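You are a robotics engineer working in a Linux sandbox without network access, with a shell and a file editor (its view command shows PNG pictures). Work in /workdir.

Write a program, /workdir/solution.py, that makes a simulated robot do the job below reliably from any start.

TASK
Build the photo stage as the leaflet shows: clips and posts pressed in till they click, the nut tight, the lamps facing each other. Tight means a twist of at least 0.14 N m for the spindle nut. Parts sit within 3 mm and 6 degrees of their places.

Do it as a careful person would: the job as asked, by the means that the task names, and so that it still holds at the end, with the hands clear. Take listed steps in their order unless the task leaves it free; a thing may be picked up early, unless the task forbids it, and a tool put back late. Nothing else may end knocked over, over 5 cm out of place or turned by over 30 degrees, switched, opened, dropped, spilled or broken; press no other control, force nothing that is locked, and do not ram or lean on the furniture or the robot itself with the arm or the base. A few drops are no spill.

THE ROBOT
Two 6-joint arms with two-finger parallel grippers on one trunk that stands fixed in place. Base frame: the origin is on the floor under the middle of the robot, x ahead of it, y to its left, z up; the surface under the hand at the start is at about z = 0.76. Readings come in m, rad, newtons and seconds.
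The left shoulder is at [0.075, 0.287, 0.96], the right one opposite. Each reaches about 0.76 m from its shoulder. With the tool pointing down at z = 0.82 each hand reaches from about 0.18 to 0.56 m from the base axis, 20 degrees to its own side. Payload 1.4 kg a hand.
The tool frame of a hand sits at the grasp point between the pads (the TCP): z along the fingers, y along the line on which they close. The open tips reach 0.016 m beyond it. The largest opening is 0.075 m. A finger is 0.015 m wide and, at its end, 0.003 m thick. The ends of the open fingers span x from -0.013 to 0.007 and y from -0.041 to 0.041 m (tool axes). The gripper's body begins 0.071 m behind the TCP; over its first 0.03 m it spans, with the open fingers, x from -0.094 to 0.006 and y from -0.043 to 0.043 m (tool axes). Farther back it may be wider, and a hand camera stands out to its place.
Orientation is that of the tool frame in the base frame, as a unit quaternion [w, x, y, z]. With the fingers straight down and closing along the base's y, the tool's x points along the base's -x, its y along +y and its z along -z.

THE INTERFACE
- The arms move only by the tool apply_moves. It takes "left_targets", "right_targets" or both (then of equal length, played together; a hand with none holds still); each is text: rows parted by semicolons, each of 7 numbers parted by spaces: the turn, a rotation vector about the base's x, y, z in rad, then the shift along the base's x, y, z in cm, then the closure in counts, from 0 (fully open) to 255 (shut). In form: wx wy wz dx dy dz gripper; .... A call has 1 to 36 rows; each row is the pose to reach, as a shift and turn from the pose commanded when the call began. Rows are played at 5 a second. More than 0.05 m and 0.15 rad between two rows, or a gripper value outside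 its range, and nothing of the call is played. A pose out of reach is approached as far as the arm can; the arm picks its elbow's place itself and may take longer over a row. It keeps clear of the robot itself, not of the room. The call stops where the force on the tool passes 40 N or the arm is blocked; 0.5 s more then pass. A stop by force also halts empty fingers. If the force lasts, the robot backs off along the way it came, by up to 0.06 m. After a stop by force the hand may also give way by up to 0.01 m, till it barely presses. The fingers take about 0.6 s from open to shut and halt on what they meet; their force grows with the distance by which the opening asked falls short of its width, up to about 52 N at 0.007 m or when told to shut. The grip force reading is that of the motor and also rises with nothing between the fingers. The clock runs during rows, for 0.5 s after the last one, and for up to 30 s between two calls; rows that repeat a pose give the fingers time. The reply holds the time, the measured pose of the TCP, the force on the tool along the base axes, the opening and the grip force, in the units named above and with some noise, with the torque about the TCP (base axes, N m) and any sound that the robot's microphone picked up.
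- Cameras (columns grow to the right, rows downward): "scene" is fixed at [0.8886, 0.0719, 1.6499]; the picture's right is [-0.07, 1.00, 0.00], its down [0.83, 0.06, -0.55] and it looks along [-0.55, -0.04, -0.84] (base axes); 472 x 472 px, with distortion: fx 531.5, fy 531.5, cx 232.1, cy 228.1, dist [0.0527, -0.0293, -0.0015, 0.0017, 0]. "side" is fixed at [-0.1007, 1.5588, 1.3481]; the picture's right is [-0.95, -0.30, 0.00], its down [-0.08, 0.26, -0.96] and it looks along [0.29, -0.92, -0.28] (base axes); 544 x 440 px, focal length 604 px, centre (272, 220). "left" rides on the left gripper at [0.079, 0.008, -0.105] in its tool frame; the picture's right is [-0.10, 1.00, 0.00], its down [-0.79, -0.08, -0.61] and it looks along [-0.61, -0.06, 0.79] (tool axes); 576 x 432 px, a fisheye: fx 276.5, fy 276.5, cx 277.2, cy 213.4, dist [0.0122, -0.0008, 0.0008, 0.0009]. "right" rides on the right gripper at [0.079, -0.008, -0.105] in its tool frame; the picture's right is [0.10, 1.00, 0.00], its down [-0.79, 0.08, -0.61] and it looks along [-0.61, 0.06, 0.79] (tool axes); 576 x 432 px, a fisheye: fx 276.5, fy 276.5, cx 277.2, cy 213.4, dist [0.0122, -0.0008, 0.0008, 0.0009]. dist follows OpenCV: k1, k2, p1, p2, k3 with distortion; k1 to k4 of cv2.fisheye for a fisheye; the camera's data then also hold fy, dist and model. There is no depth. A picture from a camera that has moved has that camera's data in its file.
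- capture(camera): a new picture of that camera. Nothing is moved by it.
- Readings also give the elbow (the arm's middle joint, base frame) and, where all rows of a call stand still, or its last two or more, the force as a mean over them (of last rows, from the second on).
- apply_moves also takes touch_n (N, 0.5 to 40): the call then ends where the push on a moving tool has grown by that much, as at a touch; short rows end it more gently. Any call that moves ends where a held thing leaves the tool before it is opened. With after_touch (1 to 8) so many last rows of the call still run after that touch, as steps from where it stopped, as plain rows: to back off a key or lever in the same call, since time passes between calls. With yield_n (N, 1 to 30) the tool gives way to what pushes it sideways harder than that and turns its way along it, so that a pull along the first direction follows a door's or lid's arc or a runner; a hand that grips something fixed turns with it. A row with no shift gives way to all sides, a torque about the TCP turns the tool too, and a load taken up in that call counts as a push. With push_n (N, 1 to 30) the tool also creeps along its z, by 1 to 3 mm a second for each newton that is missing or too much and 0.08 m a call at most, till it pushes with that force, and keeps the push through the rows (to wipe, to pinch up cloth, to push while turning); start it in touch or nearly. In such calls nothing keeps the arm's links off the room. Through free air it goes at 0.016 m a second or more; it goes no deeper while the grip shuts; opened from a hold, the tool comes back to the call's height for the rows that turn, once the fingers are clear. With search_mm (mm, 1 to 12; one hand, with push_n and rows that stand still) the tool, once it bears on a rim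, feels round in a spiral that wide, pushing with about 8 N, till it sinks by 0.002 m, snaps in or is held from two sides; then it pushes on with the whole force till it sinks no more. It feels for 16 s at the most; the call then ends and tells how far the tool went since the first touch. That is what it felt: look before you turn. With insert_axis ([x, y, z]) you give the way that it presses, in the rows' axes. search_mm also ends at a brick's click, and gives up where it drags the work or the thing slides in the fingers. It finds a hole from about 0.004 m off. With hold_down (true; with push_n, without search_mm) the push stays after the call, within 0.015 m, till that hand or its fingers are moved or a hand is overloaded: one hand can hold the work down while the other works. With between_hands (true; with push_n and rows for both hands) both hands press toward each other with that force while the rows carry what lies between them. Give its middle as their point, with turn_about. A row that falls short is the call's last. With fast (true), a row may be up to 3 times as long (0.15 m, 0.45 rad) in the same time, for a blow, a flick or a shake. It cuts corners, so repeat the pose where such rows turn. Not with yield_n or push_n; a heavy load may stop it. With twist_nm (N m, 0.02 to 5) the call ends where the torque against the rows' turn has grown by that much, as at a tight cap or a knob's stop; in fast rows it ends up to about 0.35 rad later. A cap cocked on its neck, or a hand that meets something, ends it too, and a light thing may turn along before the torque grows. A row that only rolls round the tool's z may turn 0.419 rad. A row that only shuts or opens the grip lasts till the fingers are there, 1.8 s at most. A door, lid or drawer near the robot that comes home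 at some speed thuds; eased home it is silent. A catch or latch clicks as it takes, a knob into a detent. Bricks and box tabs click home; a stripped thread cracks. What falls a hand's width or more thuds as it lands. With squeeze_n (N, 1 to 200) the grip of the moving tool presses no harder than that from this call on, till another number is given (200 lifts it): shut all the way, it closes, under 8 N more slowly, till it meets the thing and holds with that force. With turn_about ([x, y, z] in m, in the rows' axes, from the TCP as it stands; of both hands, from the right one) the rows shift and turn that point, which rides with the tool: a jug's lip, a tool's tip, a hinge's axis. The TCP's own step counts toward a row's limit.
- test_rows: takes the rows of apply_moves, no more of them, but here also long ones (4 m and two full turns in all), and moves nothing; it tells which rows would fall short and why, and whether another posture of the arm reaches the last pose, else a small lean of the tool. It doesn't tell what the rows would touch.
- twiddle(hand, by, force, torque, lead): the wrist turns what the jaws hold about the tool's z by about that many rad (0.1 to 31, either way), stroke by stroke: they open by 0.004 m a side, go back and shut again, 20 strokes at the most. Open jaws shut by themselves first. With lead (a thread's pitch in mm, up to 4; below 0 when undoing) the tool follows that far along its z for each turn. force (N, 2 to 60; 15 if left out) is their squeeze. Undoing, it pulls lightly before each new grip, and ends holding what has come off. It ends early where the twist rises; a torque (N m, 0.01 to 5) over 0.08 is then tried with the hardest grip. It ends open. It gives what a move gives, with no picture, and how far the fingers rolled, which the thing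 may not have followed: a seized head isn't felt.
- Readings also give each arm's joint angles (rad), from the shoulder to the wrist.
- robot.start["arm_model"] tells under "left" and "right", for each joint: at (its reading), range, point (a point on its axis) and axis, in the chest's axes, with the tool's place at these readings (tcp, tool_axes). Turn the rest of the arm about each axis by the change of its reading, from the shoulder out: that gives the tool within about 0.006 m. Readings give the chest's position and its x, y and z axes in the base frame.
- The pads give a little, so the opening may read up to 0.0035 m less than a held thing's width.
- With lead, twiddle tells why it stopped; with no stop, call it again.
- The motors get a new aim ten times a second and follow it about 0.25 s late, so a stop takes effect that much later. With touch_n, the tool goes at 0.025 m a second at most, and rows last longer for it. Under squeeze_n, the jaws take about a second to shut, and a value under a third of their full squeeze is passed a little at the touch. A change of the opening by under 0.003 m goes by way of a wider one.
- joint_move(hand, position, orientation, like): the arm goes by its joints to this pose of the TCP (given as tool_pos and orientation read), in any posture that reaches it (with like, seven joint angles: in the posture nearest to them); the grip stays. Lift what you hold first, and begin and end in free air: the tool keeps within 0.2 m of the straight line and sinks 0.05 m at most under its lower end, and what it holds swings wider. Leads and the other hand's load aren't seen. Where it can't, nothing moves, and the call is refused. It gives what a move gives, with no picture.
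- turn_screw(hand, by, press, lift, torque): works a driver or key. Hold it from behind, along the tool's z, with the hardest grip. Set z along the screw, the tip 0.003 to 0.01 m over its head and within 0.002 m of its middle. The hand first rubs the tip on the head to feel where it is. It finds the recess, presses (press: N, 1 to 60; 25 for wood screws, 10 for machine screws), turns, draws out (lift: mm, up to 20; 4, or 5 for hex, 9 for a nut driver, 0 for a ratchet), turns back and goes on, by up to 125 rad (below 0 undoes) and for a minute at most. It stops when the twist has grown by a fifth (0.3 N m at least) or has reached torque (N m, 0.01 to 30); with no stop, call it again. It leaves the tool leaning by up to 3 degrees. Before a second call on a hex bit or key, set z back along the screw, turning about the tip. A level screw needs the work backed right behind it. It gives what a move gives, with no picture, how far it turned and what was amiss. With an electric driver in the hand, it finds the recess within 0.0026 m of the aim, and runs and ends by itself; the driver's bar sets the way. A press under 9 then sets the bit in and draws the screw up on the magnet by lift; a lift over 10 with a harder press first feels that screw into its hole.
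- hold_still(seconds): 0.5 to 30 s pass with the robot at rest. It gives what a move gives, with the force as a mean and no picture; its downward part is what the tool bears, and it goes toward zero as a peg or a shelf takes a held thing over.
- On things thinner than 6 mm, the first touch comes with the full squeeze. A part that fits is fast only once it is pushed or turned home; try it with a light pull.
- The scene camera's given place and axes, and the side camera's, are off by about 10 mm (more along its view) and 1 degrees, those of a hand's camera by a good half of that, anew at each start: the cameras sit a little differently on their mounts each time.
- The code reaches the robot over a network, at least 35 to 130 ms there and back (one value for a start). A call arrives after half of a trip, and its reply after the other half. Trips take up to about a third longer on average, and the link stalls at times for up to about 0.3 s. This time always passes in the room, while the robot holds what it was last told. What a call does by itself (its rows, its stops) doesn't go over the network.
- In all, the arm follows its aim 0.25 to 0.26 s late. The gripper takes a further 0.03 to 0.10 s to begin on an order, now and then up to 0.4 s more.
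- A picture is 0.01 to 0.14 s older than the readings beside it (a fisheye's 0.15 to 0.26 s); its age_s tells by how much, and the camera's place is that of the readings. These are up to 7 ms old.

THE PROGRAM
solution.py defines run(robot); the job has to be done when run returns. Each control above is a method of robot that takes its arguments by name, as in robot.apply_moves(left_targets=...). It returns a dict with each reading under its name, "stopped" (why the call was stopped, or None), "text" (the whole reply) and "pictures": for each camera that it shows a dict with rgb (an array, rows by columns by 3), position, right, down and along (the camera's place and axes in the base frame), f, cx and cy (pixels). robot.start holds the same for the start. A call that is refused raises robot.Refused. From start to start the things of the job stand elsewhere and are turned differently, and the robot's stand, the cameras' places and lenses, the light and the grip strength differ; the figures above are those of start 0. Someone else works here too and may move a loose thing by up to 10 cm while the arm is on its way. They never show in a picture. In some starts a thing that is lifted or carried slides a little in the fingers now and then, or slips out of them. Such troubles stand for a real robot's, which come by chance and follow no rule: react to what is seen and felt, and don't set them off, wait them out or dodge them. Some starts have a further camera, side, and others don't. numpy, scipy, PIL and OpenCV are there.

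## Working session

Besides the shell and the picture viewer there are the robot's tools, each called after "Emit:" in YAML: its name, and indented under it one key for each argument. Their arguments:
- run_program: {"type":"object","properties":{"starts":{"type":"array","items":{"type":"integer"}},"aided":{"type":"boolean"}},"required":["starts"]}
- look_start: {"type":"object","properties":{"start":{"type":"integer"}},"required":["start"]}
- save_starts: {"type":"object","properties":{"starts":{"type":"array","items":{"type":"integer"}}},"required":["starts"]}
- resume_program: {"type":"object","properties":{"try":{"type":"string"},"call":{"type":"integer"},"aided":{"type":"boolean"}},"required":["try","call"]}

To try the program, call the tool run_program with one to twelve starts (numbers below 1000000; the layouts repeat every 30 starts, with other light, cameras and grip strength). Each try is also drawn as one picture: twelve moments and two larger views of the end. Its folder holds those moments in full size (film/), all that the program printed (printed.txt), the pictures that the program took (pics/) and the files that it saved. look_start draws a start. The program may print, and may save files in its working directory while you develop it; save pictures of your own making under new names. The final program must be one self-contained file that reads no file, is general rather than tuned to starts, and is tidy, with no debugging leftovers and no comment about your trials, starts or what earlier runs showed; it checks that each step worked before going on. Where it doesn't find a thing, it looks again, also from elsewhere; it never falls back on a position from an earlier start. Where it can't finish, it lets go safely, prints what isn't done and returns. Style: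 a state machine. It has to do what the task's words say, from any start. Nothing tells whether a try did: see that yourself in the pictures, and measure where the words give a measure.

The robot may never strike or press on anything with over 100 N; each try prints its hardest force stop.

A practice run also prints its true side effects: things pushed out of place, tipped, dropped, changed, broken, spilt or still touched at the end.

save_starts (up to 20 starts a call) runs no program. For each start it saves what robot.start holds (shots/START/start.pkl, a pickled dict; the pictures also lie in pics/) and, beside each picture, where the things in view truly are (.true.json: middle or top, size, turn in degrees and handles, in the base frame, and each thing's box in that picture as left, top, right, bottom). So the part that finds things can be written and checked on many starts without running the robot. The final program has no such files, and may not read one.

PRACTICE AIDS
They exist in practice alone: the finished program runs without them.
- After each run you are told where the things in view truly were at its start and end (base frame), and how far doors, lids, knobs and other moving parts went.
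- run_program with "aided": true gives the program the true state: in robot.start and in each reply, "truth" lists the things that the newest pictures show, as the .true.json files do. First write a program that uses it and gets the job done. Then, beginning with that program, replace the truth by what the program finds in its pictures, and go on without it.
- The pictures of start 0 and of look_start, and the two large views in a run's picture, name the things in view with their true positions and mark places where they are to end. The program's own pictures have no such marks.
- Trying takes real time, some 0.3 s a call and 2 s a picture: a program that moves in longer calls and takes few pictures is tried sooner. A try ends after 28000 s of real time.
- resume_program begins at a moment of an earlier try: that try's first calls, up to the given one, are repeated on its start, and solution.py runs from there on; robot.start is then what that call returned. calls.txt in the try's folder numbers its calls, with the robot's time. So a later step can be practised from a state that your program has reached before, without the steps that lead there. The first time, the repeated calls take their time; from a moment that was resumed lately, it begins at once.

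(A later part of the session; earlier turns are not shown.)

```bash
cd /workdir && cat src/kin.py src/cam.py src/fit.py src/parts.py
```

```text
import collections
import copy
import functools
import itertools

import numpy as np
import cv2
from scipy.spatial import ConvexHull
from scipy.spatial.distance import cdist
from scipy.spatial.transform import Rotation

HANDS = ('left', 'right')
SIDE = {'left': 1.0, 'right': -1.0}
OTHER = {'left': 'right', 'right': 'left'}
UP = np.array([0.0, 0.0, 1.0])
DOWN = np.diag([-1.0, 1.0, -1.0])


# ---------------------------------------------------------------- geometry

def rot(v):
    return cv2.Rodrigues(np.asarray(v, float))[0]


def rotvec(R):
    v = np.array([R[2, 1] - R[1, 2], R[0, 2] - R[2, 0], R[1, 0] - R[0, 1]]) / 2
    sin, cos = np.sqrt(v @ v), (R[0, 0] + R[1, 1] + R[2, 2] - 1) / 2
    if cos < -0.9:
        return Rotation.from_matrix(R).as_rotvec()
    return v * (np.arctan2(sin, cos) / sin if sin > 1e-9 else 1.0)


def rx(a):
    c, s = np.cos(a), np.sin(a)
    return np.array([[1, 0, 0], [0, c, -s], [0, s, c]])


def ry(a):
    c, s = np.cos(a), np.sin(a)
    return np.array([[c, 0, s], [0, 1, 0], [-s, 0, c]])


def rz(a):
    c, s = np.cos(a), np.sin(a)
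    return np.array([[c, -s, 0], [s, c, 0], [0, 0, 1]])


def pose(R=None, p=(0, 0, 0)):
    T = np.eye(4)
    if R is not None:
        T[:3, :3] = R
    T[:3, 3] = p
    return T


def inv(T):
    return pose(T[:3, :3].T, -T[:3, :3].T @ T[:3, 3])


def apply(T, pts):
    return np.asarray(pts, float) @ T[:3, :3].T + T[:3, 3]


def shifted(T, d):
    return pose(T[:3, :3], T[:3, 3] + d)


def unit(v):
    v = np.asarray(v, float)
    return v / (np.linalg.norm(v, axis=-1, keepdims=True) + 1e-12)


def wrap(a, period=2 * np.pi):
    return (a + period / 2) % period - period / 2


def gap(A, B):
    """Distance and angle between two poses."""
    return np.linalg.norm(A[:3, 3] - B[:3, 3]), np.linalg.norm(rotvec(A[:3, :3] @ B[:3, :3].T))


def nudged(T, e):
    """A pose turned about its own origin by e[:3] and shifted by e[3:]."""
    return pose(rot(e[:3]) @ T[:3, :3], T[:3, 3] + e[3:])


def offset(A, B):
    """The nudge that takes pose B to pose A."""
    return np.r_[rotvec(A[:3, :3] @ B[:3, :3].T), A[:3, 3] - B[:3, 3]]


def spread(tilt, turn, level, height):
    """A covariance of nudges from standard deviations in degrees and mm."""
    return np.diag(np.r_[np.radians([tilt, tilt, turn]), np.array([level, level, height]) / 1000] ** 2)


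def about(cov, lever):
    """A covariance of nudges about some point, as seen at another that lies by the lever from it."""
    A = np.eye(6)
    A[3:, :3] = np.cross(np.eye(3), lever).T
    return A @ cov @ A.T


def heading_of(T):
    return np.arctan2(T[1, 0], T[0, 0])


def between(A, B, s):
    return pose(rot(s * rotvec(B[:3, :3] @ A[:3, :3].T)) @ A[:3, :3], (1 - s) * A[:3, 3] + s * B[:3, 3])


# ---------------------------------------------------------------- arm kinematics
# Joint angles are kept as turns about the base's own axes, the same for both arms:
# shoulder yaw, three pitches, wrist swing, wrist roll.

UPPER, FORE, FORE_RISE = 0.264, np.hypot(0.245, 0.06), np.arctan2(0.06, 0.245)
WRIST_DROP, TCP_AT = 0.074, np.array([0.044, 0.0, 0.1663])
Q_LOW = np.array([-2.5, -1.53, 0.035, -1.535, -1.535, -2.059])
Q_HIGH = np.array([2.5, 2.05, 3.05, 1.535, 1.535, 2.059])


def shoulder(hand):
    return np.array([0.06, 0.3 * SIDE[hand], 0.96])


def joints_of(hand, read):
    s = SIDE[hand]
    return np.array([-s * read[0], read[1], read[3], read[4], s * (read[5] - np.pi / 2), s * read[6]])


def chain(hand, q):
    """Points on the joint axes, the axes and the tool pose."""
    R1 = rz(q[0])
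    p1 = shoulder(hand)
    p2 = p1 + 0.02 * R1[:, 0]
    p3 = p2 + R1 @ ry(q[1]) @ [0, 0, UPPER]
    p4 = p3 + R1 @ ry(q[1] + q[2] - np.pi / 2 - FORE_RISE) @ [FORE, 0, 0]
    R4 = R1 @ ry(q[1] + q[2] + q[3] - np.pi)
    p5 = p4 - WRIST_DROP * R4[:, 2]
    R5 = R4 @ rx(q[4])
    R = R5 @ rz(q[5]) @ DOWN
    points = np.array([p1, p2, p3, p4, p5, p5])
    axes = np.array([UP, R1[:, 1], R1[:, 1], R1[:, 1], R4[:, 0], R5[:, 2]])
    return points, axes, pose(R, p5 + R @ TCP_AT)


def forward(hand, q):
    return chain(hand, q)[2]


def jacobian(hand, q, at=None):
    """Turn and shift of the tool (or of a point that rides with it) for each joint."""
    points, axes, T = chain(hand, q)
    return np.vstack([axes.T, np.cross(axes, (T[:3, 3] if at is None else at) - points).T])


def weight_torque(hand, q):
    """Roughly what the links' weight does to each joint, in N m."""
    P, axes, T = chain(hand, q)
    links = [(1, 1.2, (P[1] + P[2]) / 2), (2, 1.0, (P[2] + P[3]) / 2), (3, 0.45, (P[3] + P[4]) / 2),
             (5, 1.0, apply(T, [-0.035, 0, -0.1]))]
    return sum(9.81 * mass * (np.arange(6) <= last) * (axes * np.cross(UP, centre - P)).sum(1)
               for last, mass, centre in links)


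def inverse(hand, T):
    """Joint angles for a tool pose, or None where the arm is too short."""
    w = T[:3, 3] - T[:3, :3] @ TCP_AT - shoulder(hand)
    yaw = np.arctan2(w[1], w[0])
    M = rz(-yaw) @ T[:3, :3] @ DOWN
    swing = -np.arcsin(np.clip(M[1, 2], -1, 1))
    pitch, roll = np.arctan2(M[0, 2], M[2, 2]), np.arctan2(M[1, 0], M[1, 1])
    r = np.hypot(w[0], w[1]) + WRIST_DROP * np.sin(pitch) - 0.02
    z = w[2] + WRIST_DROP * np.cos(pitch)
    c = (r * r + z * z - UPPER ** 2 - FORE ** 2) / (2 * UPPER * FORE)
    if abs(c) > 1:
        return None
    bend = np.arccos(c)
    q2 = np.arctan2(r, z) - np.arctan2(FORE * np.sin(bend), UPPER + FORE * c)
    q3 = bend + FORE_RISE
    return np.array([yaw, q2, q3, wrap(pitch + np.pi - q2 - q3), swing, roll])


def leeway(q):
    """How far (rad) the arm is from its joint ends and from being stretched out."""
    if q is None:
        return -1.0
    return min((q - Q_LOW).min(), (Q_HIGH - q).min(), 0.5 * (q[2] - FORE_RISE - 0.15))


def read_pose(reply, hand):
    w, x, y, z = reply[hand + '_orientation']
    return pose(Rotation.from_quat([x, y, z, w]).as_matrix(), reply[hand + '_tool_pos'])


def tool_pose(p, heading, lean):
    """Fingers down with their back to the heading, then leant out along it."""
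    return pose(rz(heading) @ ry(-lean) @ DOWN, p)


# ---------------------------------------------------------------- pictures

class View:
    """A picture with its lens; T is the camera's pose (x right, y down, z along)."""

    def __init__(self, pic):
        self.rgb = np.asarray(pic['rgb'])
        self.h, self.w = self.rgb.shape[:2]
        u, _, vt = np.linalg.svd(np.array([pic['right'], pic['down'], pic['along']], float).T)
        self.T = pose(u @ vt, pic['position'])
        self.f = np.array([pic['f'], pic.get('fy', pic['f'])], float)
        self.c = np.array([pic['cx'], pic['cy']], float)
        self.fisheye = pic.get('model') == 'fisheye'
        self.k = np.array(pic.get('dist', np.zeros(5)), float)
        self.img, self.tints = self.rgb.astype(np.float32), {}

    def lens(self, P):
        """Pixels of points given in the camera's own frame."""
        if self.fisheye:
            r = np.hypot(P[..., 0], P[..., 1]) + 1e-12
            a = np.arctan2(r, P[..., 2])
            k, a2 = self.k, a * a
            s = a * (1 + a2 * (k[0] + a2 * (k[1] + a2 * (k[2] + a2 * k[3])))) / r
            return P[..., :2] * s[..., None] * self.f + self.c
        xy = np.clip(P[..., :2] / np.maximum(P[..., 2:], 1e-3), -1.3, 1.3)
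        x, y, k = xy[..., 0], xy[..., 1], self.k
        r2 = x * x + y * y
        s = 1 + r2 * (k[0] + r2 * (k[1] + r2 * k[4]))
        xd = x * s + 2 * k[2] * x * y + k[3] * (r2 + 2 * x * x)
        yd = y * s + 2 * k[3] * x * y + k[2] * (r2 + 2 * y * y)
        return np.stack([xd, yd], -1) * self.f + self.c

    def project(self, P, T=None):
        return self.lens(apply(inv(self.T if T is None else T), P))

    def bearing(self, uv):
        """Unit rays of pixels in the camera's own frame."""
        xy = (np.asarray(uv, float) - self.c) / self.f
        if self.fisheye:
            d = np.linalg.norm(xy, axis=-1) + 1e-12
            a, k = d, self.k
            for _ in range(4):
                a2 = a * a
                a = d / (1 + a2 * (k[0] + a2 * (k[1] + a2 * (k[2] + a2 * k[3]))))
            return np.concatenate([xy * (np.sin(a) / d)[..., None], np.cos(a)[..., None]], -1)
        P = np.concatenate([xy, np.ones_like(xy[..., :1])], -1)
        for _ in range(4):
            P[..., :2] += xy - (self.lens(P) - self.c) / self.f
        return unit(P)

    def on_level(self, uv, z, T):
        d = self.bearing(uv) @ T[:3, :3].T
        return T[:3, 3] + d * ((z - T[2, 3]) / np.minimum(d[..., 2:], -1e-3))

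    def inside(self, uv, border=3):
        ok = (uv[..., 0] > border) & (uv[..., 0] < self.w - 1 - border)
        ok &= (uv[..., 1] > border) & (uv[..., 1] < self.h - 1 - border)
        if self.fisheye:
            ok &= np.linalg.norm(uv - self.c, axis=-1) < 282 - border
        return ok

    def sample(self, uv, img=None):
        uv = np.asarray(uv, np.float32)
        flat = uv.reshape(-1, 1, 2) if uv.ndim != 3 else uv
        out = cv2.remap(self.img if img is None else img, flat, None, cv2.INTER_LINEAR,
                        borderMode=cv2.BORDER_REPLICATE)
        return out.reshape(uv.shape[:-1] + out.shape[2:])


# ---------------------------------------------------------------- shapes and their outlines

# name: (usual colour, direction in colour space that tells it from an unknown ground)
PAINTS = {
    'white': ((215, 208, 195), (1, 1, 1)), 'black': ((12, 10, 8), (-1, -1, -1)),
    'finger': ((38, 34, 30), (-1, -1, -1)), 'plate': ((85, 82, 80), None),
    'steel': ((140, 135, 128), None), 'slate': ((55, 56, 62), None), 'wood': ((170, 125, 75), None),
    'yellow': ((190, 155, 20), (1, 1, -2)), 'brass': ((150, 115, 40), (1, 0.6, -1.6)),
    'red': ((175, 35, 25), (2, -1, -1)), 'orange': ((215, 100, 20), (1, -0.2, -0.8)),
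    'blue': ((40, 75, 160), (-1, -0.3, 1.3)), 'green': ((30, 95, 35), (-1, 2, -1)),
    'lens': ((150, 125, 75), None), 'board': ((105, 103, 98), None), 'bore': ((90, 70, 30), None),
}
# name: (lowest hue, highest hue, least saturation)
TINTS = {'yellow': (39, 60, 0.5), 'brass': (33, 54, 0.35), 'wood': (24, 43, 0.28), 'orange': (15, 35, 0.62),
         'red': (-10, 14, 0.48), 'blue': (200, 240, 0.24), 'green': (90, 150, 0.33)}
PAINT_NAMES = list(PAINTS)
PAINT_RGB = np.array([p[0] for p in PAINTS.values()], float)
BORE = PAINT_NAMES.index('bore')
PAINT_AXIS = unit([p[1] or (0, 0, 0) for p in PAINTS.values()])


class Hull:
    """A convex solid; lengths are given in mm."""

    def __init__(self, paint, corners, edges=()):
        self.paint = PAINT_NAMES.index(paint)
        self.corners = np.array(corners, float) / 1000
        self.planes = np.unique(ConvexHull(self.corners).equations.round(7), axis=0)
        self.edges = edges
        self.middle = (self.corners.min(0) + self.corners.max(0)) / 2
        self.size = np.linalg.norm(self.corners - self.middle, axis=1).max()
        self.thick = np.ptp(self.corners, axis=0).min() > 0.0005

    def hit(self, o, d):
        n, off = self.planes[:, :3], self.planes[:, 3]
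        slope = d @ n.T
        t = -(o @ n.T + off) / np.where(np.abs(slope) < 1e-12, 1e-12, slope)
        enter = np.where(slope < 0, t, -np.inf)
        near, far = enter.max(1), np.where(slope >= 0, t, np.inf).min(1)
        return np.where((near < far) & (near > 0), near, np.inf), n[enter.argmax(1)]

    def lines(self, eye, step):
        return [segment(self.corners[a], self.corners[b], step) for a, b in self.edges]

    def depth(self, P):
        return (P @ self.planes[:, :3].T + self.planes[:, 3]).max(-1)


class Disc:
    """An upright cylinder; lengths are given in mm."""

    def __init__(self, paint, r, z0, z1, at=(0, 0)):
        self.paint = PAINT_NAMES.index(paint)
        self.r, self.z0, self.z1, self.at = r / 1000, z0 / 1000, z1 / 1000, np.array(at) / 1000
        self.middle = np.r_[self.at, (self.z0 + self.z1) / 2]
        self.size = np.hypot(self.r, (self.z1 - self.z0) / 2)
        self.thick = self.z1 - self.z0 > 0.0005

    def hit(self, o, d):
        c = o[:2] - self.at
        a, b = (d[:, :2] ** 2).sum(1) + 1e-12, d[:, :2] @ c
        disc = b * b - a * (c @ c - self.r ** 2)
        root = np.sqrt(np.maximum(disc, 0))
        dz = np.where(np.abs(d[:, 2]) < 1e-12, 1e-12, d[:, 2])
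        t0, t1 = (self.z0 - o[2]) / dz, (self.z1 - o[2]) / dz
        wall, cap = (-b - root) / a, np.minimum(t0, t1)
        near, far = np.maximum(wall, cap), np.minimum((-b + root) / a, np.maximum(t0, t1))
        n = np.zeros_like(d)
        n[:, :2] = (c + d[:, :2] * near[:, None]) / self.r * (wall > cap)[:, None]
        n[:, 2] = -np.sign(dz) * (wall <= cap)
        return np.where((disc > 0) & (near < far) & (near > 0), near, np.inf), n

    def lines(self, eye, step):
        a = np.linspace(0, 2 * np.pi, max(12, int(2 * np.pi * self.r / step)), endpoint=False)
        ring, along = np.c_[np.cos(a), np.sin(a), 0 * a], np.c_[-np.sin(a), np.cos(a), 0 * a]
        out = [(ring * self.r + np.r_[self.at, self.z1], along)]
        if self.z1 - self.z0 > 0.001:
            out.append((ring * self.r + np.r_[self.at, self.z0], along))
            c = eye[:2] - self.at
            if np.linalg.norm(c) > self.r:
                for s in (-1, 1):
                    b = np.arctan2(c[1], c[0]) + s * np.arccos(self.r / np.linalg.norm(c))
                    p = self.at + self.r * np.array([np.cos(b), np.sin(b)])
                    out.append(segment(np.r_[p, self.z0], np.r_[p, self.z1], step))
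        return out

    def depth(self, P):
        side = np.linalg.norm(P[..., :2] - self.at, axis=-1) - self.r
        return np.maximum(side, np.maximum(self.z0 - P[..., 2], P[..., 2] - self.z1))


def segment(a, b, step):
    length = np.linalg.norm(b - a)
    n = int(length / step + 0.3)
    s = (np.arange(n) + 1.0) / (n + 1)
    return a + s[:, None] * (b - a), np.tile((b - a) / length, (n, 1))


def box(paint, xs, ys, zs, drawn=True):
    corners = [(x, y, z) for z in zs for y in ys for x in xs]
    edges = [(a, a + k) for a in range(8) for k in (1, 2, 4) if not a & k]
    thin = [k for k, v in zip((1, 2, 4), (xs, ys, zs)) if abs(v[1] - v[0]) < 1]
    edges = [(a, b) for a, b in edges if all(a & b & k for k in thin)]
    return Hull(paint, corners, edges if drawn else ())


def prism(paint, profile, xs):
    """A convex profile in y and z, drawn out along x."""
    n = len(profile)
    edges = [(i + k, (i + 1) % n + k) for i in range(n) for k in (0, n)] + [(i, i + n) for i in range(n)]
    return Hull(paint, [(x, y, z) for x in xs for y, z in profile], edges)


def skin(solids):
    """Points along the edges of a shape."""
    P = [line[0] for s in solids if s.thick for line in s.lines(np.array([1.0, 0, 0]), 0.006)]
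    return np.concatenate(P + [s.corners for s in solids if isinstance(s, Hull)])


def cast(bodies, eye, rays):
    """Distance, paint, normal and body of what the rays meet first; a body is (solids, pose)."""
    n = len(rays)
    dist, paint, normal, which = np.full(n, np.inf), np.full(n, -1), np.zeros((n, 3)), np.full(n, -1)
< truncated lines 393-424 >
...   dist, paint, normal, which = (v.reshape((4, len(uv)) + v.shape[1:])
                                      for v in cast([(solids, T)] + list(others), cam[:3, 3], rays))
        seen = (dist[:2].min(0) > reach - 0.0045) & (which[:2] == 0).any(0)
        seen &= ~((which[2:] > 0) & (dist[2:] < reach - 0.002)).any(0)
        turn = (normal[0] * normal[1]).sum(1)
        with np.errstate(invalid='ignore'):
            crease = (paint[0] == paint[1]) & ((turn < 0.6) | (np.abs(dist[0] - dist[1]) > 0.005) & (turn < 0.9))
        a, b = paint[0], paint[1]
        both = (a >= 0) & (b >= 0)
        contrast = PAINT_RGB[b] - PAINT_RGB[a]
        lone = PAINT_AXIS[b] * (b >= 0)[:, None] - PAINT_AXIS[a] * (a >= 0)[:, None]
        sure = both & (np.linalg.norm(contrast, axis=1) > 110)
        vague = (a == BORE) | (b == BORE)
        self.axis = np.where(sure[:, None], unit(contrast), unit(lone)) * ~vague[:, None]
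        self.weight = np.where(crease | vague, 0.4, 1.0)
        if self.paint in TINTS:
            self.side = np.diff(1.0 * (paint[2:] == solids[0].paint), axis=0)[0] * ~vague
        self.keep(seen & (crease | (a != b)))
        if len(self.P) > limit:
            self.keep(np.linspace(0, len(self.P) - 1, limit).astype(int))

    def keep(self, k):
        self.P, self.D, self.axis, self.weight, self.side = (v[k] for v in (self.P, self.D, self.axis, self.weight, self.side))

    def at(self, T):
        """Pixels and picture normals of the points."""
        M = inv(self.cam) @ T
        uv = self.view.lens(apply(M, self.P))
        d = unit(self.view.lens(apply(M, self.P + 1e-4 * self.D)) - uv)
        return uv, np.c_[-d[:, 1], d[:, 0]]

    def slopes(self, T):
        """Pixel shifts for a turn about the shape's origin and for a shift."""
        uv = self.at(T)[0]
        return np.stack([(self.view.project(apply(nudged(T, e), self.P), self.cam) - uv) / 1e-5
                         for e in np.eye(6) * 1e-5], -1)

    def strength(self, g):
        """How well colour gradients (..., point, colour) agree with the expected steps."""
        signed = np.abs(self.axis).sum(1) > 0
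        return np.where(signed, (g * self.axis).sum(-1), 0.8 * np.linalg.norm(g, axis=-1))

    def filling(self, at, n):
        """How well the shape's colour lies within the points (..., point, pixel) and not beyond them, up to 1."""
        if not self.side.any():
            return 0.0
        inner, outer = (self.view.sample(at + k * n, tint(self.view, self.paint)) for k in (2.5, -2.5))
        return (inner - outer) @ self.side / np.abs(self.side).sum()


def tint(view, paint):
    """How much each pixel is of a paint's colour, from 0 to 1."""
    if paint not in view.tints:
        hue, sat, level = cv2.split(cv2.cvtColor(cv2.GaussianBlur(view.img, (0, 0), 0.7) / 255, cv2.COLOR_RGB2HSV))
        if paint == 'white':
            parts = (0.38 - sat) / 0.1, (level / np.percentile(level, 98) - 0.62) / 0.15
        elif paint == 'grey':
            parts = (0.45 - sat) / 0.12, (0.95 - level / np.percentile(level, 98)) / 0.15
        else:
            low, high, least = TINTS[paint]
            parts = (((high - low) / 2 - np.abs(wrap(hue - (low + high) / 2, 360))) / 5 + 0.5,
                     (sat - least) / 0.15 + 0.5, (level - 0.08) / 0.08)
        view.tints[paint] = np.prod(np.clip(parts, 0, 1), axis=0).astype(np.float32)
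    return view.tints[paint]


def gradients(view):
    if not hasattr(view, 'slope'):
        smooth = cv2.GaussianBlur(view.img, (0, 0), 0.8)
        level = cv2.GaussianBlur(view.img.max(2), (0, 0), 2.0)[..., None] + 20
        view.slope = [cv2.Sobel(smooth, cv2.CV_32F, dx, 1 - dx) / (8 * level) for dx in (1, 0)]
    return view.slope


def edge_score(s):
    return np.maximum(s / (np.abs(s) + 0.05), -0.2)


def sweep(line, T, cov, tries=2500):
    """The pose within the spread at which the outline lies best on the picture's edges, and its score."""
    few = copy.copy(line)
    few.keep(np.linspace(0, len(line.P) - 1, min(len(line.P), 140)).astype(int))
    uv, n = few.at(T)
    J = few.slopes(T)
    w, V = np.linalg.eigh(cov)
    root = V * np.sqrt(np.maximum(w, 0))
    A = J @ root
    w, V = np.linalg.eigh(np.einsum('nia,nib->ab', A, A) / len(uv))
    pixels, V = np.sqrt(np.maximum(w[::-1][:4], 1e-9)), V[:, ::-1][:, :4]
    pitch = 1.3
    while np.prod(2 * np.floor(2.5 * pixels / pitch) + 1) > tries:
        pitch *= 1.08
    axes = [np.arange(-k, k + 1) * pitch / p for p, k in zip(pixels, np.floor(2.5 * pixels / pitch))]
    grid = np.stack(np.meshgrid(*axes), -1).reshape(-1, 4)
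    steps = grid @ (root @ V).T
    at = uv + np.einsum('nia,ka->kni', J, steps)
    gx, gy = (line.view.sample(at, g) for g in gradients(line.view))
    score = edge_score(few.strength(gx * n[:, :1] + gy * n[:, 1:])) @ few.weight / few.weight.sum()
    score += 0.7 * few.filling(at, n)
    best = np.argmax(score - 0.006 * (grid ** 2).sum(1))
    return nudged(T, steps[best]), score[best]


def find_edges(line, T, reach):
    """Along each normal: the offset of the nearest fitting edge, and its strength."""
    uv, n = line.at(T)
    t = np.arange(-reach - 2.0, reach + 2.01, 0.5)
    at = uv + t[:, None, None] * n
    side = np.c_[n[:, 1], -n[:, 0]] * 0.8
    profile = sum(line.view.sample(at + k * side) for k in (-1, 0, 1)) / 3
    g = (profile[3:-1] - profile[1:-3]) * 0.34 + (profile[4:] - profile[:-4]) * 0.33
    s = line.strength(g) / (profile.max(2).mean(0) + 20)
    t = t[2:-2]
    peak = (s[1:-1] >= s[:-2]) & (s[1:-1] > s[2:])
    k = 1 + np.argmax(np.where(peak, s[1:-1], 0) * np.exp(-0.5 * (t[1:-1, None] / (0.7 * reach)) ** 2), axis=0)
    i = np.arange(len(uv))
    a, b, c = s[k - 1, i], s[k, i], s[k + 1, i]
    found = peak[k - 1, i] & (b > 0.012)
    return t[k] + np.clip(0.25 * (a - c) / np.minimum(a - 2 * b + c, -1e-9), -0.5, 0.5), b * found


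class Match:
    """A fitted pose, the information that the picture gave on it, and how well the outline is borne out."""

    def __init__(self, T, info=None, quality=0.0, count=0, score=0.0, line=None):
        self.T, self.quality, self.count, self.score, self.line = T, quality, count, score, line
        self.info = np.zeros((6, 6)) if info is None else info
        self.pull = np.zeros(6)


def fit(view, cam, solids, T0, cov, others=(), start=None, search=True, outline=Outline):
    """Fits a shape's outline to a picture, beginning at T0 with the spread cov."""
    T = T0 if start is None else start
    prior = np.linalg.inv(cov + 1e-12 * np.eye(6))
    line = outline(view, cam, solids, T, others)
    if len(line.P) < 10:
        return Match(T)
    if search:
        T = sweep(line, T, cov)[0]
    for i, reach in enumerate((4, 3, 3, 2, 2, 2)):
        if i in (0, 3):
            line = outline(view, cam, solids, T, others)
            if len(line.P) < 10:
                return Match(T)
        d, s = find_edges(line, T, reach)
        J = np.einsum('ni,nia->na', line.at(T)[1], line.slopes(T))
        base = line.weight * np.minimum(s / 0.08, 1) / 0.35 ** 2 / np.sqrt(max(1, len(d) / 12))
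        e, away = np.zeros(6), offset(T, T0)
        for _ in range(5):
            w = base / (1 + ((d - J @ e) / (0.3 * reach)) ** 2) ** 2
            info = (J * w[:, None]).T @ J
            e = np.linalg.solve(info + prior, J.T @ (w * d) - prior @ away)
        T = nudged(T, e)
    left = d - J @ e
    good = (s > 0.02) & (np.abs(left) < 1.0)
    match = Match(T, info, good @ line.weight / line.weight.sum(), int(good.sum()),
                  (edge_score(s) * np.exp(-0.5 * (left / 0.8) ** 2)) @ line.weight / line.weight.sum(), line)
    match.score += 0.7 * line.filling(*line.at(T))
    match.pull = J.T @ (w * left) + info @ offset(T, T0)
    return match


# ---------------------------------------------------------------- the gripper

@functools.lru_cache(None)
def finger_solids(width):
    """The fingers and the gripper's body in the tool frame; the width is in mm."""
    side = [(6.3, 0, 16), (-6, 0, 16), (6.3, 2.6, 16), (-6, 2.6, 16), (6.3, 8.5, -14), (6.3, 2, -50),
            (6.3, 25, -50), (6.3, 26, -70), (6.3, 4, -70), (-75, 4, -62), (-75, 20, -70)]
    fingers = [Hull('finger', [(x, s * (width / 2 + y), z) for x, y, z in side]) for s in (-1, 1)]
    return fingers + [box('finger', (-94, 8), (-46, 46), (-170, -68), drawn=False)]


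class FingerOutline(Outline):
    """The edges of the fingers, which the hand's own camera always sees from the same side."""
    EDGES = [((-15.9, 0, 4), (-46.1, 1.93, -30), 1, 16), ((6.2, 3.14, 13), (6.05, 5.94, -2), -1, 9),
             ((6.33, 8.57, -14), (6.3, 21.14, -44), -1, 18), ((6.3, 1, 15.65), (6.3, 2, 15.65), -1, 3)]

    def __init__(self, view, cam, width, T, others=()):
        P, D = [], []
        for s in (-1, 1):
            for a, b, way, n in self.EDGES:
                a, b = (np.array(v) / 1000 * [1, s, 1] + [0, s * width / 2, 0] for v in (a, b))
                P.append(np.linspace(a, b, n))
                D.append(np.tile(unit(b - a) * way * s, (n, 1)))
        self.P, self.D = np.concatenate(P), np.concatenate(D)
        self.axis, self.weight = np.tile(unit([1, 1, 1]), (len(self.P), 1)), np.ones(len(self.P))
        self.view, self.cam, self.side = view, cam, np.zeros(len(self.P))


# ---------------------------------------------------------------- the kit
# Shapes are in mm. A part's frame lies in the middle of its underside, z up; a lamp shines along its x.
# The frames of the base and the board lie in the middle of their tops, x to the back, y to the left.

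TABLE, BOARD, BASE_TOP = 0.760, 0.766, 0.788
SPINDLE = (-12, 0)
POST_SOCKETS = ((-45, 100), (-45, -100))
CLIP_SOCKETS = ((65.7, 55.9), (65.7, -55.9))


def base_solids():
    solids = [box('plate', (-84.5, 84.5), (-119.2, 119.2), (-22, 0)), Disc('steel', 3.8, 0, 36.6, SPINDLE)]
    for (px, py), (x, y) in zip(POST_SOCKETS, CLIP_SOCKETS):
        solids += [Disc('white', 9.36, 0, 0.05, (px, py)), Disc('black', 5.18, 0, 0.1, (px, py)),
                   box('white', (x - 9.69, x + 9.69), (y - 12.48, y + 12.48), (0, 0.05)),
                   box('black', (x - 5.05, x + 5.05), (y - 8.29, y + 8.29), (0, 0.1))]
    return solids


def board_solids():
    leaflet = [(x, y, z) for y in (-220, 220) for x, z in ((245, -6), (385, 260), (400, -6))]
    return [box('board', (-160, 160), (-320, 320), (-6, 0)), box('wood', (8, 62), (-293, -165), (0, 14)),
            box('wood', (90, 134), (-308, -150), (0, 16)), box('wood', (-35, 145), (279, 307), (0, 16)),
            Hull('white', leaflet)]


def clip_solids():
    jaws = [prism('yellow', [(1.84 * s, 16.8), (10 * s, 16.8), (10 * s, 34), (3.7 * s, 34), (1.84 * s, 28)], (-12, 12))
            for s in (-1, 1)]
    return [box('yellow', (-12, 12), (-10, 10), (11, 16.8)), box('yellow', (-8, 8), (-5, 5), (0, 11))] + jaws


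def lamp_solids():
    solids = [box('slate', (-18, 11), (-23, 23), (0, 36)), box('slate', (11, 18), (-23, 23), (0, 2.9)),
              box('lens', (11, 11.1), (-15, 15), (5, 33.2)), Disc('black', 4.28, -0.05, 0)]
    for s in (-1, 1):
        solids += [box('slate', (11, 16.15), (20.1 * s, 23 * s), (2.9, 36)),
                   box('slate', (16.15, 18), (14.6 * s, 23 * s), (2.9, 36))]
    return solids


def filter_solids(paint):
    return [box(paint, (-1.65, 1.65), (-19.1, 19.1), (0, 37.4)), box(paint, (-4.83, 4.83), (-18.7, 18.7), (37.4, 51))]


class Hold:
    """Where pads may go on a part: the point between them, the axis they close along and the width there,
    how far beyond the TCP that point lies, the lowest level for a fingertip, and a cost."""

    def __init__(self, point, axis, width, depth=8, floor=None, cost=0.0):
        self.point, self.axis, self.cost = np.array(point) / 1000, axis, cost
        self.width, self.depth, self.floor = width / 1000, depth / 1000, None if floor is None else floor / 1000


class Kind:
    """A sort of thing: its shape, in how many turns about z it is the same, its holds, and the ways it can lie."""

    def __init__(self, solids, turns=1, holds=(), rests=()):
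        self.solids, self.holds, self.round = solids, holds, turns > 4
        self.turns = [pose(rz(2 * np.pi * i / turns)) for i in range(turns)]
        self.skin = skin(solids)
        self.middle = (self.skin.min(0) + self.skin.max(0)) / 2
        self.size = np.linalg.norm(self.skin - self.middle, axis=1).max()
        self.rests = [pose(R, -R @ self.middle * [1, 1, 0] - UP * (self.skin @ R[2]).min()) for R in rests]


UPRIGHT, ON_SIDE, ON_FACE, ON_HEAD = np.eye(3), rx(np.pi / 2), ry(np.pi / 2), rx(np.pi)
FILTER_HOLDS = [Hold((0, 0, 45), 'x', 9.66, 9), Hold((0, 0, 45), 'y', 37.4, 9, cost=0.3),
                Hold((0, 11, 45), 'x', 9.66, 10, cost=0.5), Hold((0, -11, 45), 'x', 9.66, 10, cost=0.5),
                Hold((0, 0, 14), 'y', 38.2, 14, cost=1.0)]
KINDS = {
    'base': Kind(base_solids()),
    'board': Kind(board_solids()),
    'ring': Kind([Disc('steel', 26, 0, 10), Disc('blue', 21.2, 10, 10.03), Disc('white', 12.1, 10, 10.06),
                  Disc('black', 4.9, 10, 10.09)], 24, [Hold((0, 0, 0), 'y', 52, 12.5, 0.3)], [UPRIGHT]),
    'platter': Kind([Disc('white', 60, 0, 5), Disc('white', 18, 5, 17), Disc('black', 4.45, 17, 17.05)], 24,
                    [Hold((0, 0, 0), 'y', 36, 12, 5.3)], [UPRIGHT]),
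    'nut': Kind([Disc('brass', 13, 0, 12), Disc('bore', 4.5, 12, 12.05)], 24, [Hold((0, 0, 0), 'y', 26, 12, 0.3)],
                [UPRIGHT]),
    'plinth': Kind([Disc('red', 27, 0, 33), Disc('black', 18.4, -0.05, 0)], 24, [Hold((0, 0, 20), 'y', 54, 7)],
                   [UPRIGHT, ON_HEAD]),
    'post': Kind([Disc('steel', 7, 13, 73.3), Disc('steel', 5, 0, 13), Disc('steel', 3.9, 73.3, 85)], 24,
                 [Hold((0, 0, 50), 'y', 14, 6), Hold((0, 0, 65), 'y', 14, 7, cost=0.2),
                  Hold((0, 0, 35), 'y', 14, 7, cost=0.1), Hold((0, 0, 43), 'y', 14, 14, cost=1.0)], [ON_FACE]),
    'clip': Kind(clip_solids(), 2,
                 [Hold((0, 0, 26), 'x', 24, 8), Hold((0, 0, 26), 'y', 20, 8, cost=0.2),
                  Hold((0, 0, 27), 'x', 24, 12, cost=0.4), Hold((0, 0, 27), 'y', 20, 12, cost=0.5),
                  Hold((0, 0, 16), 'x', 24, 12, cost=0.6), Hold((0, 0, 16), 'y', 20, 12, cost=0.6),
                  Hold((0, 0, 17), 'z', 34, 12, cost=0.9)], [UPRIGHT, ON_SIDE, ON_FACE, ON_HEAD]),
    'lamp': Kind(lamp_solids(), 1, [Hold((-2, 0, 21), 'y', 46, 6), Hold((-4, 0, 18), 'z', 36, 8, cost=1.0),
                                    Hold((0, 17, 22), 'x', 36, 7, cost=1.0), Hold((0, -17, 22), 'x', 36, 7, cost=1.0)],
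                 [UPRIGHT, ON_SIDE, ON_SIDE.T, ON_FACE, ON_FACE.T, ON_HEAD]),
    'orange': Kind(filter_solids('orange'), 2, FILTER_HOLDS, [ry(1.49)]),
    'blue': Kind(filter_solids('blue'), 2, FILTER_HOLDS, [ry(1.49)]),
    'backdrop': Kind([box('green', (-85, 85), (-1.5, 1.5), (0, 120))], 2,
                     [Hold((x, 0, 103), 'y', 3, 4, cost=abs(x) / 100) for x in (0, -35, 35, -68, 68)]),
}
```

```bash
cd /workdir && sed -n 118,165p src/fit.py; cat src/arm.py src/world.py
```

```text
    P = [line[0] for s in solids if s.thick for line in s.lines(np.array([1.0, 0, 0]), 0.006)]
    return np.concatenate(P + [s.corners for s in solids if isinstance(s, Hull)])


def cast(bodies, eye, rays):
    """Distance, paint, normal and body of what the rays meet first; a body is (solids, pose)."""
    n = len(rays)
    dist, paint, normal, which = np.full(n, np.inf), np.full(n, -1), np.zeros((n, 3)), np.full(n, -1)
    for i, (solids, T) in enumerate(bodies):
        o, d = apply(inv(T), eye), rays @ T[:3, :3]
        for s in solids:
            c = s.middle - o
            near = np.flatnonzero(c @ c - (d @ c) ** 2 < s.size ** 2)
            if len(near):
                t, nrm = s.hit(o, d[near])
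                first = t < dist[near]
                k = near[first]
                dist[k], paint[k], normal[k], which[k] = t[first], s.paint, nrm[first] @ T[:3, :3].T, i
    return dist, paint, normal, which


class Outline:
    """Points on the edges of a shape that a camera sees, and the colour step to be expected at each."""

    def __init__(self, view, cam, solids, T, others=(), spacing=2.5, limit=420):
        eye = apply(inv(T), cam[:3, 3])
        step = spacing * max(np.linalg.norm(eye - solids[0].middle), 0.06) / view.f[0]
        lines = [line for s in solids for line in s.lines(eye, step)]
        self.P, self.D = (np.concatenate([line[i] for line in lines]) for i in (0, 1))
        self.axis = np.zeros_like(self.P)
        self.weight, self.side = np.ones(len(self.P)), np.zeros(len(self.P))
        self.view, self.cam, self.paint = view, cam, PAINT_NAMES[solids[0].paint]
        self.keep(view.inside(self.at(T)[0], 5))
        if not len(self.P):
            return
        uv, n = self.at(T)
        reach = np.linalg.norm(self.P - eye, axis=1)
        offsets = np.array([-0.4, 0.4, -2.5, 2.5])[:, None, None]
        rays = view.bearing((uv + offsets * n).reshape(-1, 2)) @ cam[:3, :3].T
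        dist, paint, normal, which = (v.reshape((4, len(uv)) + v.shape[1:])
                                      for v in cast([(solids, T)] + list(others), cam[:3, 3], rays))
        seen = (dist[:2].min(0) > reach - 0.0045) & (which[:2] == 0).any(0)
        seen &= ~((which[2:] > 0) & (dist[2:] < reach - 0.002)).any(0)
        turn = (normal[0] * normal[1]).sum(1)
        with np.errstate(invalid='ignore'):
            crease = (paint[0] == paint[1]) & ((turn < 0.6) | (np.abs(dist[0] - dist[1]) > 0.005) & (turn < 0.9))
        a, b = paint[0], paint[1]
        both = (a >= 0) & (b >= 0)


# ---------------------------------------------------------------- driving a soft arm
# A joint moves only once its aim leads it by its friction, which grows with its load.
# Tables of friction hold the lead (rad) for turning ahead, then for turning back.

FRICTION = np.array([[7, 6, 6, 19, 16, 15.5], [7.3, 9, 8, 18, 16.5, 15.5]]) / 1000
FRICTION_PER_NM = np.array([[0, 1.9, 1.9, 3, 0, 0], [0, 2.7, 2.7, 8, 0, 0]]) / 1000
STIFFNESS = np.array([80.0, 80.0, 80.0, 10.0, 10.0, 10.0])
EASY = np.array([0.7, 0.0, 0.0, 0.6, 0.7, 0.7])
OPENING, EMPTY = 0.075, 0.0005


class Trouble(Exception):
    """A step that did not work out."""


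class Arm:
    """Sends joint aims as rows, and leads each joint by as much as its friction holds it back."""

    def __init__(self, robot, hand):
        self.robot, self.hand = robot, hand
        self.friction = FRICTION.copy()
        self.grip, self.aim, self.heard, self.mate = 0, None, [], None
        self.read(robot.start, True)

    def band(self, q):
        return self.friction + FRICTION_PER_NM * np.abs(weight_torque(self.hand, q))

    def read(self, reply, stopped=False):
        """Takes in the readings; a stop sets the commanded pose to about where the hand is."""
        hand = self.hand
        q = joints_of(hand, reply[hand + '_joint angles'])
        weights = np.r_[[0.4] * 3, [4.0] * 3][:, None]
        J = jacobian(hand, q) * weights
        miss = offset(read_pose(reply, hand), forward(hand, q)) * weights[:, 0]
        self.q = q + np.linalg.solve(J.T @ J + np.eye(6), J.T @ miss)
        if stopped:
            self.aim = self.q
        self.width = reply[hand + '_width']
        self.reply = reply
        lag, (ahead, back) = self.aim - self.q, self.band(self.q)
        self.play = np.clip(lag / np.array([0.005, 0.025, 0.02, 0.02, 0.012, 0.012]), -1, 1)
        self.strain = lag - np.clip(lag, -1.2 * back, 1.2 * ahead)
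        self.load = weight_torque(hand, self.q) - STIFFNESS * self.strain

    def anchor(self):
        """Makes the commanded pose known by asking for the present one."""
        T = forward(self.hand, self.q)
        x, y, z, w = Rotation.from_matrix(T[:3, :3]).as_quat()
        try:
            reply = self.robot.joint_move(hand=self.hand, position=T[:3, 3].tolist(), orientation=[w, x, y, z])
        except self.robot.Refused:
            return
        self.aim = self.q
        self.take_in(reply, bool(reply['stopped']))

    def take_in(self, reply, stopped):
        self.heard += [reply['heard']] if reply.get('heard') else []
        self.read(reply, stopped)
        self.mate.read(reply, stopped)

    def send(self, aims, grip=None, **options):
        """Plays joint aims, one a row; tells whether they ran to their end."""
        self.grip = self.grip if grip is None else grip
        steps, last = [], self.aim
        for aim in aims:
            aim = np.clip(aim, Q_LOW, Q_HIGH)
            aim[2] = max(aim[2], FORE_RISE + 0.1)
            far, turn = gap(forward(self.hand, last), forward(self.hand, aim))
            n = int(max(far / 0.04, turn / 0.13)) + 1
            steps += [last + (aim - last) * (i + 1) / n for i in range(n)]
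            last = aim
        for i in range(0, len(steps), 36):
            start = forward(self.hand, self.aim)
            rows = [offset(forward(self.hand, q), start) * [1, 1, 1, 100, 100, 100] for q in steps[i:i + 36]]
            text = ';'.join(' '.join('%.6f' % v for v in row) + ' %d' % self.grip for row in rows)
            reply = self.robot.apply_moves(**{self.hand + '_targets': text}, **options)
            self.aim = steps[i:i + 36][-1]
            self.take_in(reply, bool(reply['stopped']))
            if reply['stopped'] or any('out of reach' in key for key in reply):
                self.anchor()
                self.mate.anchor()
                return False
        return True

    def lead(self, goals):
        """The aims that bring the joints through these angles."""
        at, aim, aims = self.q, self.aim - self.strain, []
        for goal in goals:
            moves, (ahead, back) = np.abs(goal - at) > 0.0006, self.band(goal)
            aim = np.where(moves, goal + np.where(goal > at, ahead, -back), aim)
            at = np.where(moves, goal, at)
            aims.append(aim)
        return aims

    def note_friction(self, side, joints, gain):
        """Learns from the lag at which joints have come to rest."""
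        lag = (self.aim - self.q) * (1 - 2 * side)
        self.friction[side] += gain * joints * np.clip(lag - self.band(self.q)[side], -0.008, 0.008)
        self.friction = np.clip(self.friction, FRICTION - [0.004, *[0.008] * 5], FRICTION + 0.008)

    def follow(self, goals, grip=None):
        """Goes through joint angles in free air."""
        way, aims = goals[-1] - ([self.q] + goals)[max(0, len(goals) - 5)], self.lead(goals)
        if not self.send(aims + aims[-1:], grip):
            return False
        for side in (0, 1):
            self.note_friction(side, way * (1 - 2 * side) > 0.012, 0.15)
        return True

    def easy_aim(self, q):
        """The aim at which the joints rest at q well within their friction, their play always to the same side."""
        ahead, back = self.band(q)
        return q + (ahead - back) / 2 + EASY * (ahead + back) / 2

    def ease(self):
        """Takes all strain off the joints."""
        n = 2 + int(np.abs(self.strain).max() / 0.04)
        goal = self.easy_aim(self.q)
        return self.send([self.aim + (goal - self.aim) * (i + 1) / n for i in range(n)])

    def swing(self, goal, joints):
        """Brings some joints to their goals with a short run-up, always from the same side; the others rest."""
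        goal = np.where(joints, goal, self.q)
        (ahead, back), rest = self.band(goal), self.easy_aim(goal)
        run = np.array([0.006, 0.008, 0.008, 0.012, 0.012, 0.012])
        start = np.minimum(goal - run, self.q)
        first = np.where(start < self.q, start - back, self.aim)
        aims = [first, first] + [goal + ahead - (goal - start) * s for s in (0.8, 0.35, 0.08, 0, 0)]
        if not self.send([np.where(joints, aim, rest) for aim in aims]):
            return False
        self.note_friction(0, joints, 0.25)
        return self.send([self.easy_aim(self.q)])

    def dip(self, angle, pace):
        """Turns the shoulder's pitch alone, which takes the hand down (or up) on an arc."""
        ahead, back = self.band(self.q)[:, 1]
        n = int(abs(angle) / pace) + 2
        aims = np.tile(self.aim, (n + 2, 1))
        aims[:, 1] = self.q[1] + (ahead if angle > 0 else -back) + angle * np.minimum(np.arange(n + 2) / n, 1)
        return self.send(list(aims))

    def rest(self, rows=2):
        return self.send([self.aim] * rows)

    def open_to(self, width):
        self.send([self.aim] * 2, counts(width))
        for _ in range(2):
            if self.width < width - 0.004:
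                self.rest()

    def shut(self, force):
        self.send([self.aim] * 6, 255, squeeze_n=force)
        for _ in range(3):
            width = self.width
            self.rest(1)
            if abs(self.width - width) < 0.0005:
                break

    def clicked(self):
        return any(word in sound for sound in self.heard for word in ('snap', 'click'))


def counts(width):
    return int(round(255 * np.clip(1 - width / OPENING, 0, 1)))


# ---------------------------------------------------------------- what is known of the arms and the things
# One Kalman filter holds each arm's errors and each thing's pose. An arm's errors are: joint offsets,
# give under load, play, shift and tilt of its foot, the camera's mount, and a rest that changes as it moves.

OFFSETS, GIVE, PLAY, FOOT, MOUNT, REST = (slice(a, b) for a, b in zip((0, 6, 12, 18, 23, 29), (6, 12, 18, 23, 29, 35)))
ARM_ERRORS = np.r_[[0] * 6, 1, 2, 2, 7, 7, 7, -3, -1.6, -0.5, -2, -3.3, -4.6, [0] * 17] / 1000
ARM_SPREAD = np.r_[[35] * 6, 1, 1.5, 1.5, 4, 4, 4, [2] * 6, 15, 15, 8, 8, 8, 6, 6, 6, 5, 5, 5,
                   2.5, 2.5, 2.5, 0.6, 0.6, 0.6] / 1000


def camera_mount(hand):
    s = SIDE[hand]
    u, _, vt = np.linalg.svd(np.array([[-0.0975 * s, 0.9952, 0], [-0.7868, -0.0770 * s, -0.6123],
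                                       [-0.6093, -0.0597 * s, 0.7907]]).T)
    return pose(u @ vt, [0.079, 0.0077 * s, -0.1046])


MOUNTS = {hand: camera_mount(hand) for hand in HANDS}


class Thing:
    """A thing of some kind; T is its pose on its parent, which is the room (None), a hand or another thing."""

    def __init__(self, name, k):
        self.name, self.kind, self.k, self.solids = name, KINDS[name], k, KINDS[name].solids
        self.parent, self.T, self.found = None, np.eye(4), False


class World:
    def __init__(self, arms):
        self.arms, self.things = arms, []
        self.k = {hand: np.arange(35) + 35 * i for i, hand in enumerate(HANDS)}
        self.errors = {hand: ARM_ERRORS.copy() for hand in HANDS}
        self.P = np.diag(np.tile(ARM_SPREAD, 2) ** 2)
        self.seen_at = {hand: arms[hand].q for hand in HANDS}

    def add(self, name):
        n = len(self.P)
        self.P = np.pad(self.P, (0, 6))
        self.things.append(Thing(name, np.arange(n, n + 6)))
        return self.things[-1]

    def put(self, thing, parent, T, cov):
        """Notes where a thing is, and forgets what was known of its pose."""
        thing.parent, thing.T, thing.found = parent, T, True
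        self.P[thing.k], self.P[:, thing.k] = 0, 0
        self.P[np.ix_(thing.k, thing.k)] = cov

    def loosen(self, thing, cov):
        self.P[np.ix_(thing.k, thing.k)] += cov

    def foot(self, hand, x):
        return nudged(pose(None, shoulder(hand)), np.r_[x[FOOT][:2], 0, x[FOOT][2:]]) @ pose(None, -shoulder(hand))

    def tool(self, hand, e=0):
        """The true pose of a tool, as far as it is known; e is added to the arm's errors."""
        arm, x = self.arms[hand], self.errors[hand] + e
        angles = arm.q + x[OFFSETS] + x[GIVE] * arm.load + x[PLAY] * arm.play
        return nudged(self.foot(hand, x) @ forward(hand, angles), x[REST])

    def rough_tool(self, hand, q):
        x = self.errors[hand]
        return self.foot(hand, x) @ forward(hand, q + x[OFFSETS])

    def joints_for(self, hand, T, exact=True):
        """The readings at which a tool truly has the pose T, or None."""
        x = self.errors[hand]
        angles = inverse(hand, inv(self.foot(hand, x)) @ nudged(T, -x[REST]))
        if angles is None:
            return None
        q = angles - x[OFFSETS]
        return q - x[GIVE] * weight_torque(hand, q) - x[PLAY] * self.arms[hand].play if exact else q

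    def pose(self, who, e=None):
        """Pose in the room of a hand or a thing; e is added to the state."""
        if who is None:
            return np.eye(4)
        if who in HANDS:
            return self.tool(who, 0 if e is None else e[self.k[who]])
        return self.pose(who.parent, e) @ (who.T if e is None else nudged(who.T, e[who.k]))

    def mount(self, hand, e=None):
        return nudged(MOUNTS[hand], self.errors[hand][MOUNT] + (0 if e is None else e[self.k[hand][MOUNT]]))

    def camera(self, hand, e=None):
        return self.pose(hand, e) @ self.mount(hand, e)

    def states_of(self, who):
        return [] if who is None else list(self.k[who]) if who in HANDS else list(who.k) + self.states_of(who.parent)

    def slopes(self, function, *whom):
        """How a pose, given as a function of the state, moves with the states of hands and things."""
        H, T = np.zeros((6, len(self.P))), function(None)
        for k in set(sum((self.states_of(who) for who in whom), [])):
            e = np.zeros(len(self.P))
            e[k] = 1e-5
            H[:, k] = offset(function(e), T) / 1e-5
        return H

    def sight(self, hand, thing):
        """How a thing would seem to move before a hand's camera with the states."""
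        cam = self.camera(hand)
        return self.slopes(lambda e: cam @ inv(self.camera(hand, e)) @ self.pose(thing, e), hand, thing)

    def age(self):
        """Lets each arm's rest error fade with the way that the arm has gone."""
        for hand, arm in self.arms.items():
            keep, k = np.exp(-np.linalg.norm(arm.q - self.seen_at[hand]) / 0.6), self.k[hand][REST]
            self.errors[hand][REST] *= keep
            self.P[k] *= keep
            self.P[:, k] *= keep
            self.P[k, k] += (1 - keep ** 2) * ARM_SPREAD[REST] ** 2
            self.seen_at[hand] = arm.q

    def learn(self, H, info, pull, noise):
        """Takes in a measurement of H times the state, given by its information and its pull."""
        damp = np.linalg.inv(np.eye(len(info)) + info @ noise)
        info, pull = damp @ info, damp @ pull
        cross = self.P @ H.T
        gain = cross @ np.linalg.inv(np.eye(len(info)) + info @ H @ cross)
        e = gain @ pull
        self.P -= gain @ info @ cross.T
        self.P = (self.P + self.P.T) / 2
        for hand in HANDS:
            self.errors[hand] += e[self.k[hand]]
        for thing in self.things:
            thing.T = nudged(thing.T, e[thing.k])

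    def bodies(self, but=None):
        """All that could hide a thing from a camera."""
        hands = [(finger_solids(round(arm.width * 1000)), self.pose(hand)) for hand, arm in self.arms.items()]
        return hands + [(t.solids, self.pose(t)) for t in self.things if t.found and t is not but]

    def match(self, view, thing, start=None, search=True, move=None):
        """Fits a thing's outline to a picture near where it is thought to be; move is a spread that it may have gone by."""
        H = self.sight(view.hand, thing)
        cov = 2 * H @ self.P @ H.T + spread(0.3, 0.3, 0.4, 0.4)
        if move is not None:
            cov += H[:, thing.k] @ move @ H[:, thing.k].T
        match = fit(view, self.camera(view.hand), thing.solids, self.pose(thing), cov, self.bodies(thing),
                    start, search)
        match.H = H
        return match

    def believe(self, view, thing, match):
        """Takes in a match; blur makes a thing's size, and so its distance, the less sure the smaller it is."""
        ray = match.T[:3, 3] - self.camera(view.hand)[:3, 3]
        pixels = np.ptp(match.line.at(match.T)[0], axis=0).max() / 2 + 1
        noise = np.diag(np.r_[[0.1 / pixels] * 3, [0.1 * np.linalg.norm(ray) / view.f[0]] * 3] ** 2)
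        noise[3:, 3:] += np.outer(ray, ray) * (0.25 / pixels) ** 2
        self.learn(match.H, match.info, match.pull, noise)

    def note_height(self, thing, host, miss):
        """Takes in that a held thing, by its touch, is higher over its host than thought."""
        H = self.slopes(lambda e: inv(self.pose(host, e)) @ self.pose(thing, e), thing, host)[5:]
        info = np.array([[1 / 0.001 ** 2]])
        self.learn(H, info, info[0] * miss, np.zeros((1, 1)))

    def check_mount(self, view):
        """Learns how a camera sits from the open fingers in its picture."""
        hand = view.hand
        cam = self.mount(hand)
        H = self.slopes(lambda e: cam @ inv(self.mount(hand, e)), hand)
        match = fit(view, cam, self.arms[hand].width, np.eye(4), 2 * H @ self.P @ H.T + spread(0.1, 0.1, 0.3, 0.3),
                    outline=FingerOutline)
        if match.quality > 0.8:
            self.learn(H, match.info, match.pull, spread(0.05, 0.05, 0.1, 0.1))
        return match.quality > 0.8
```

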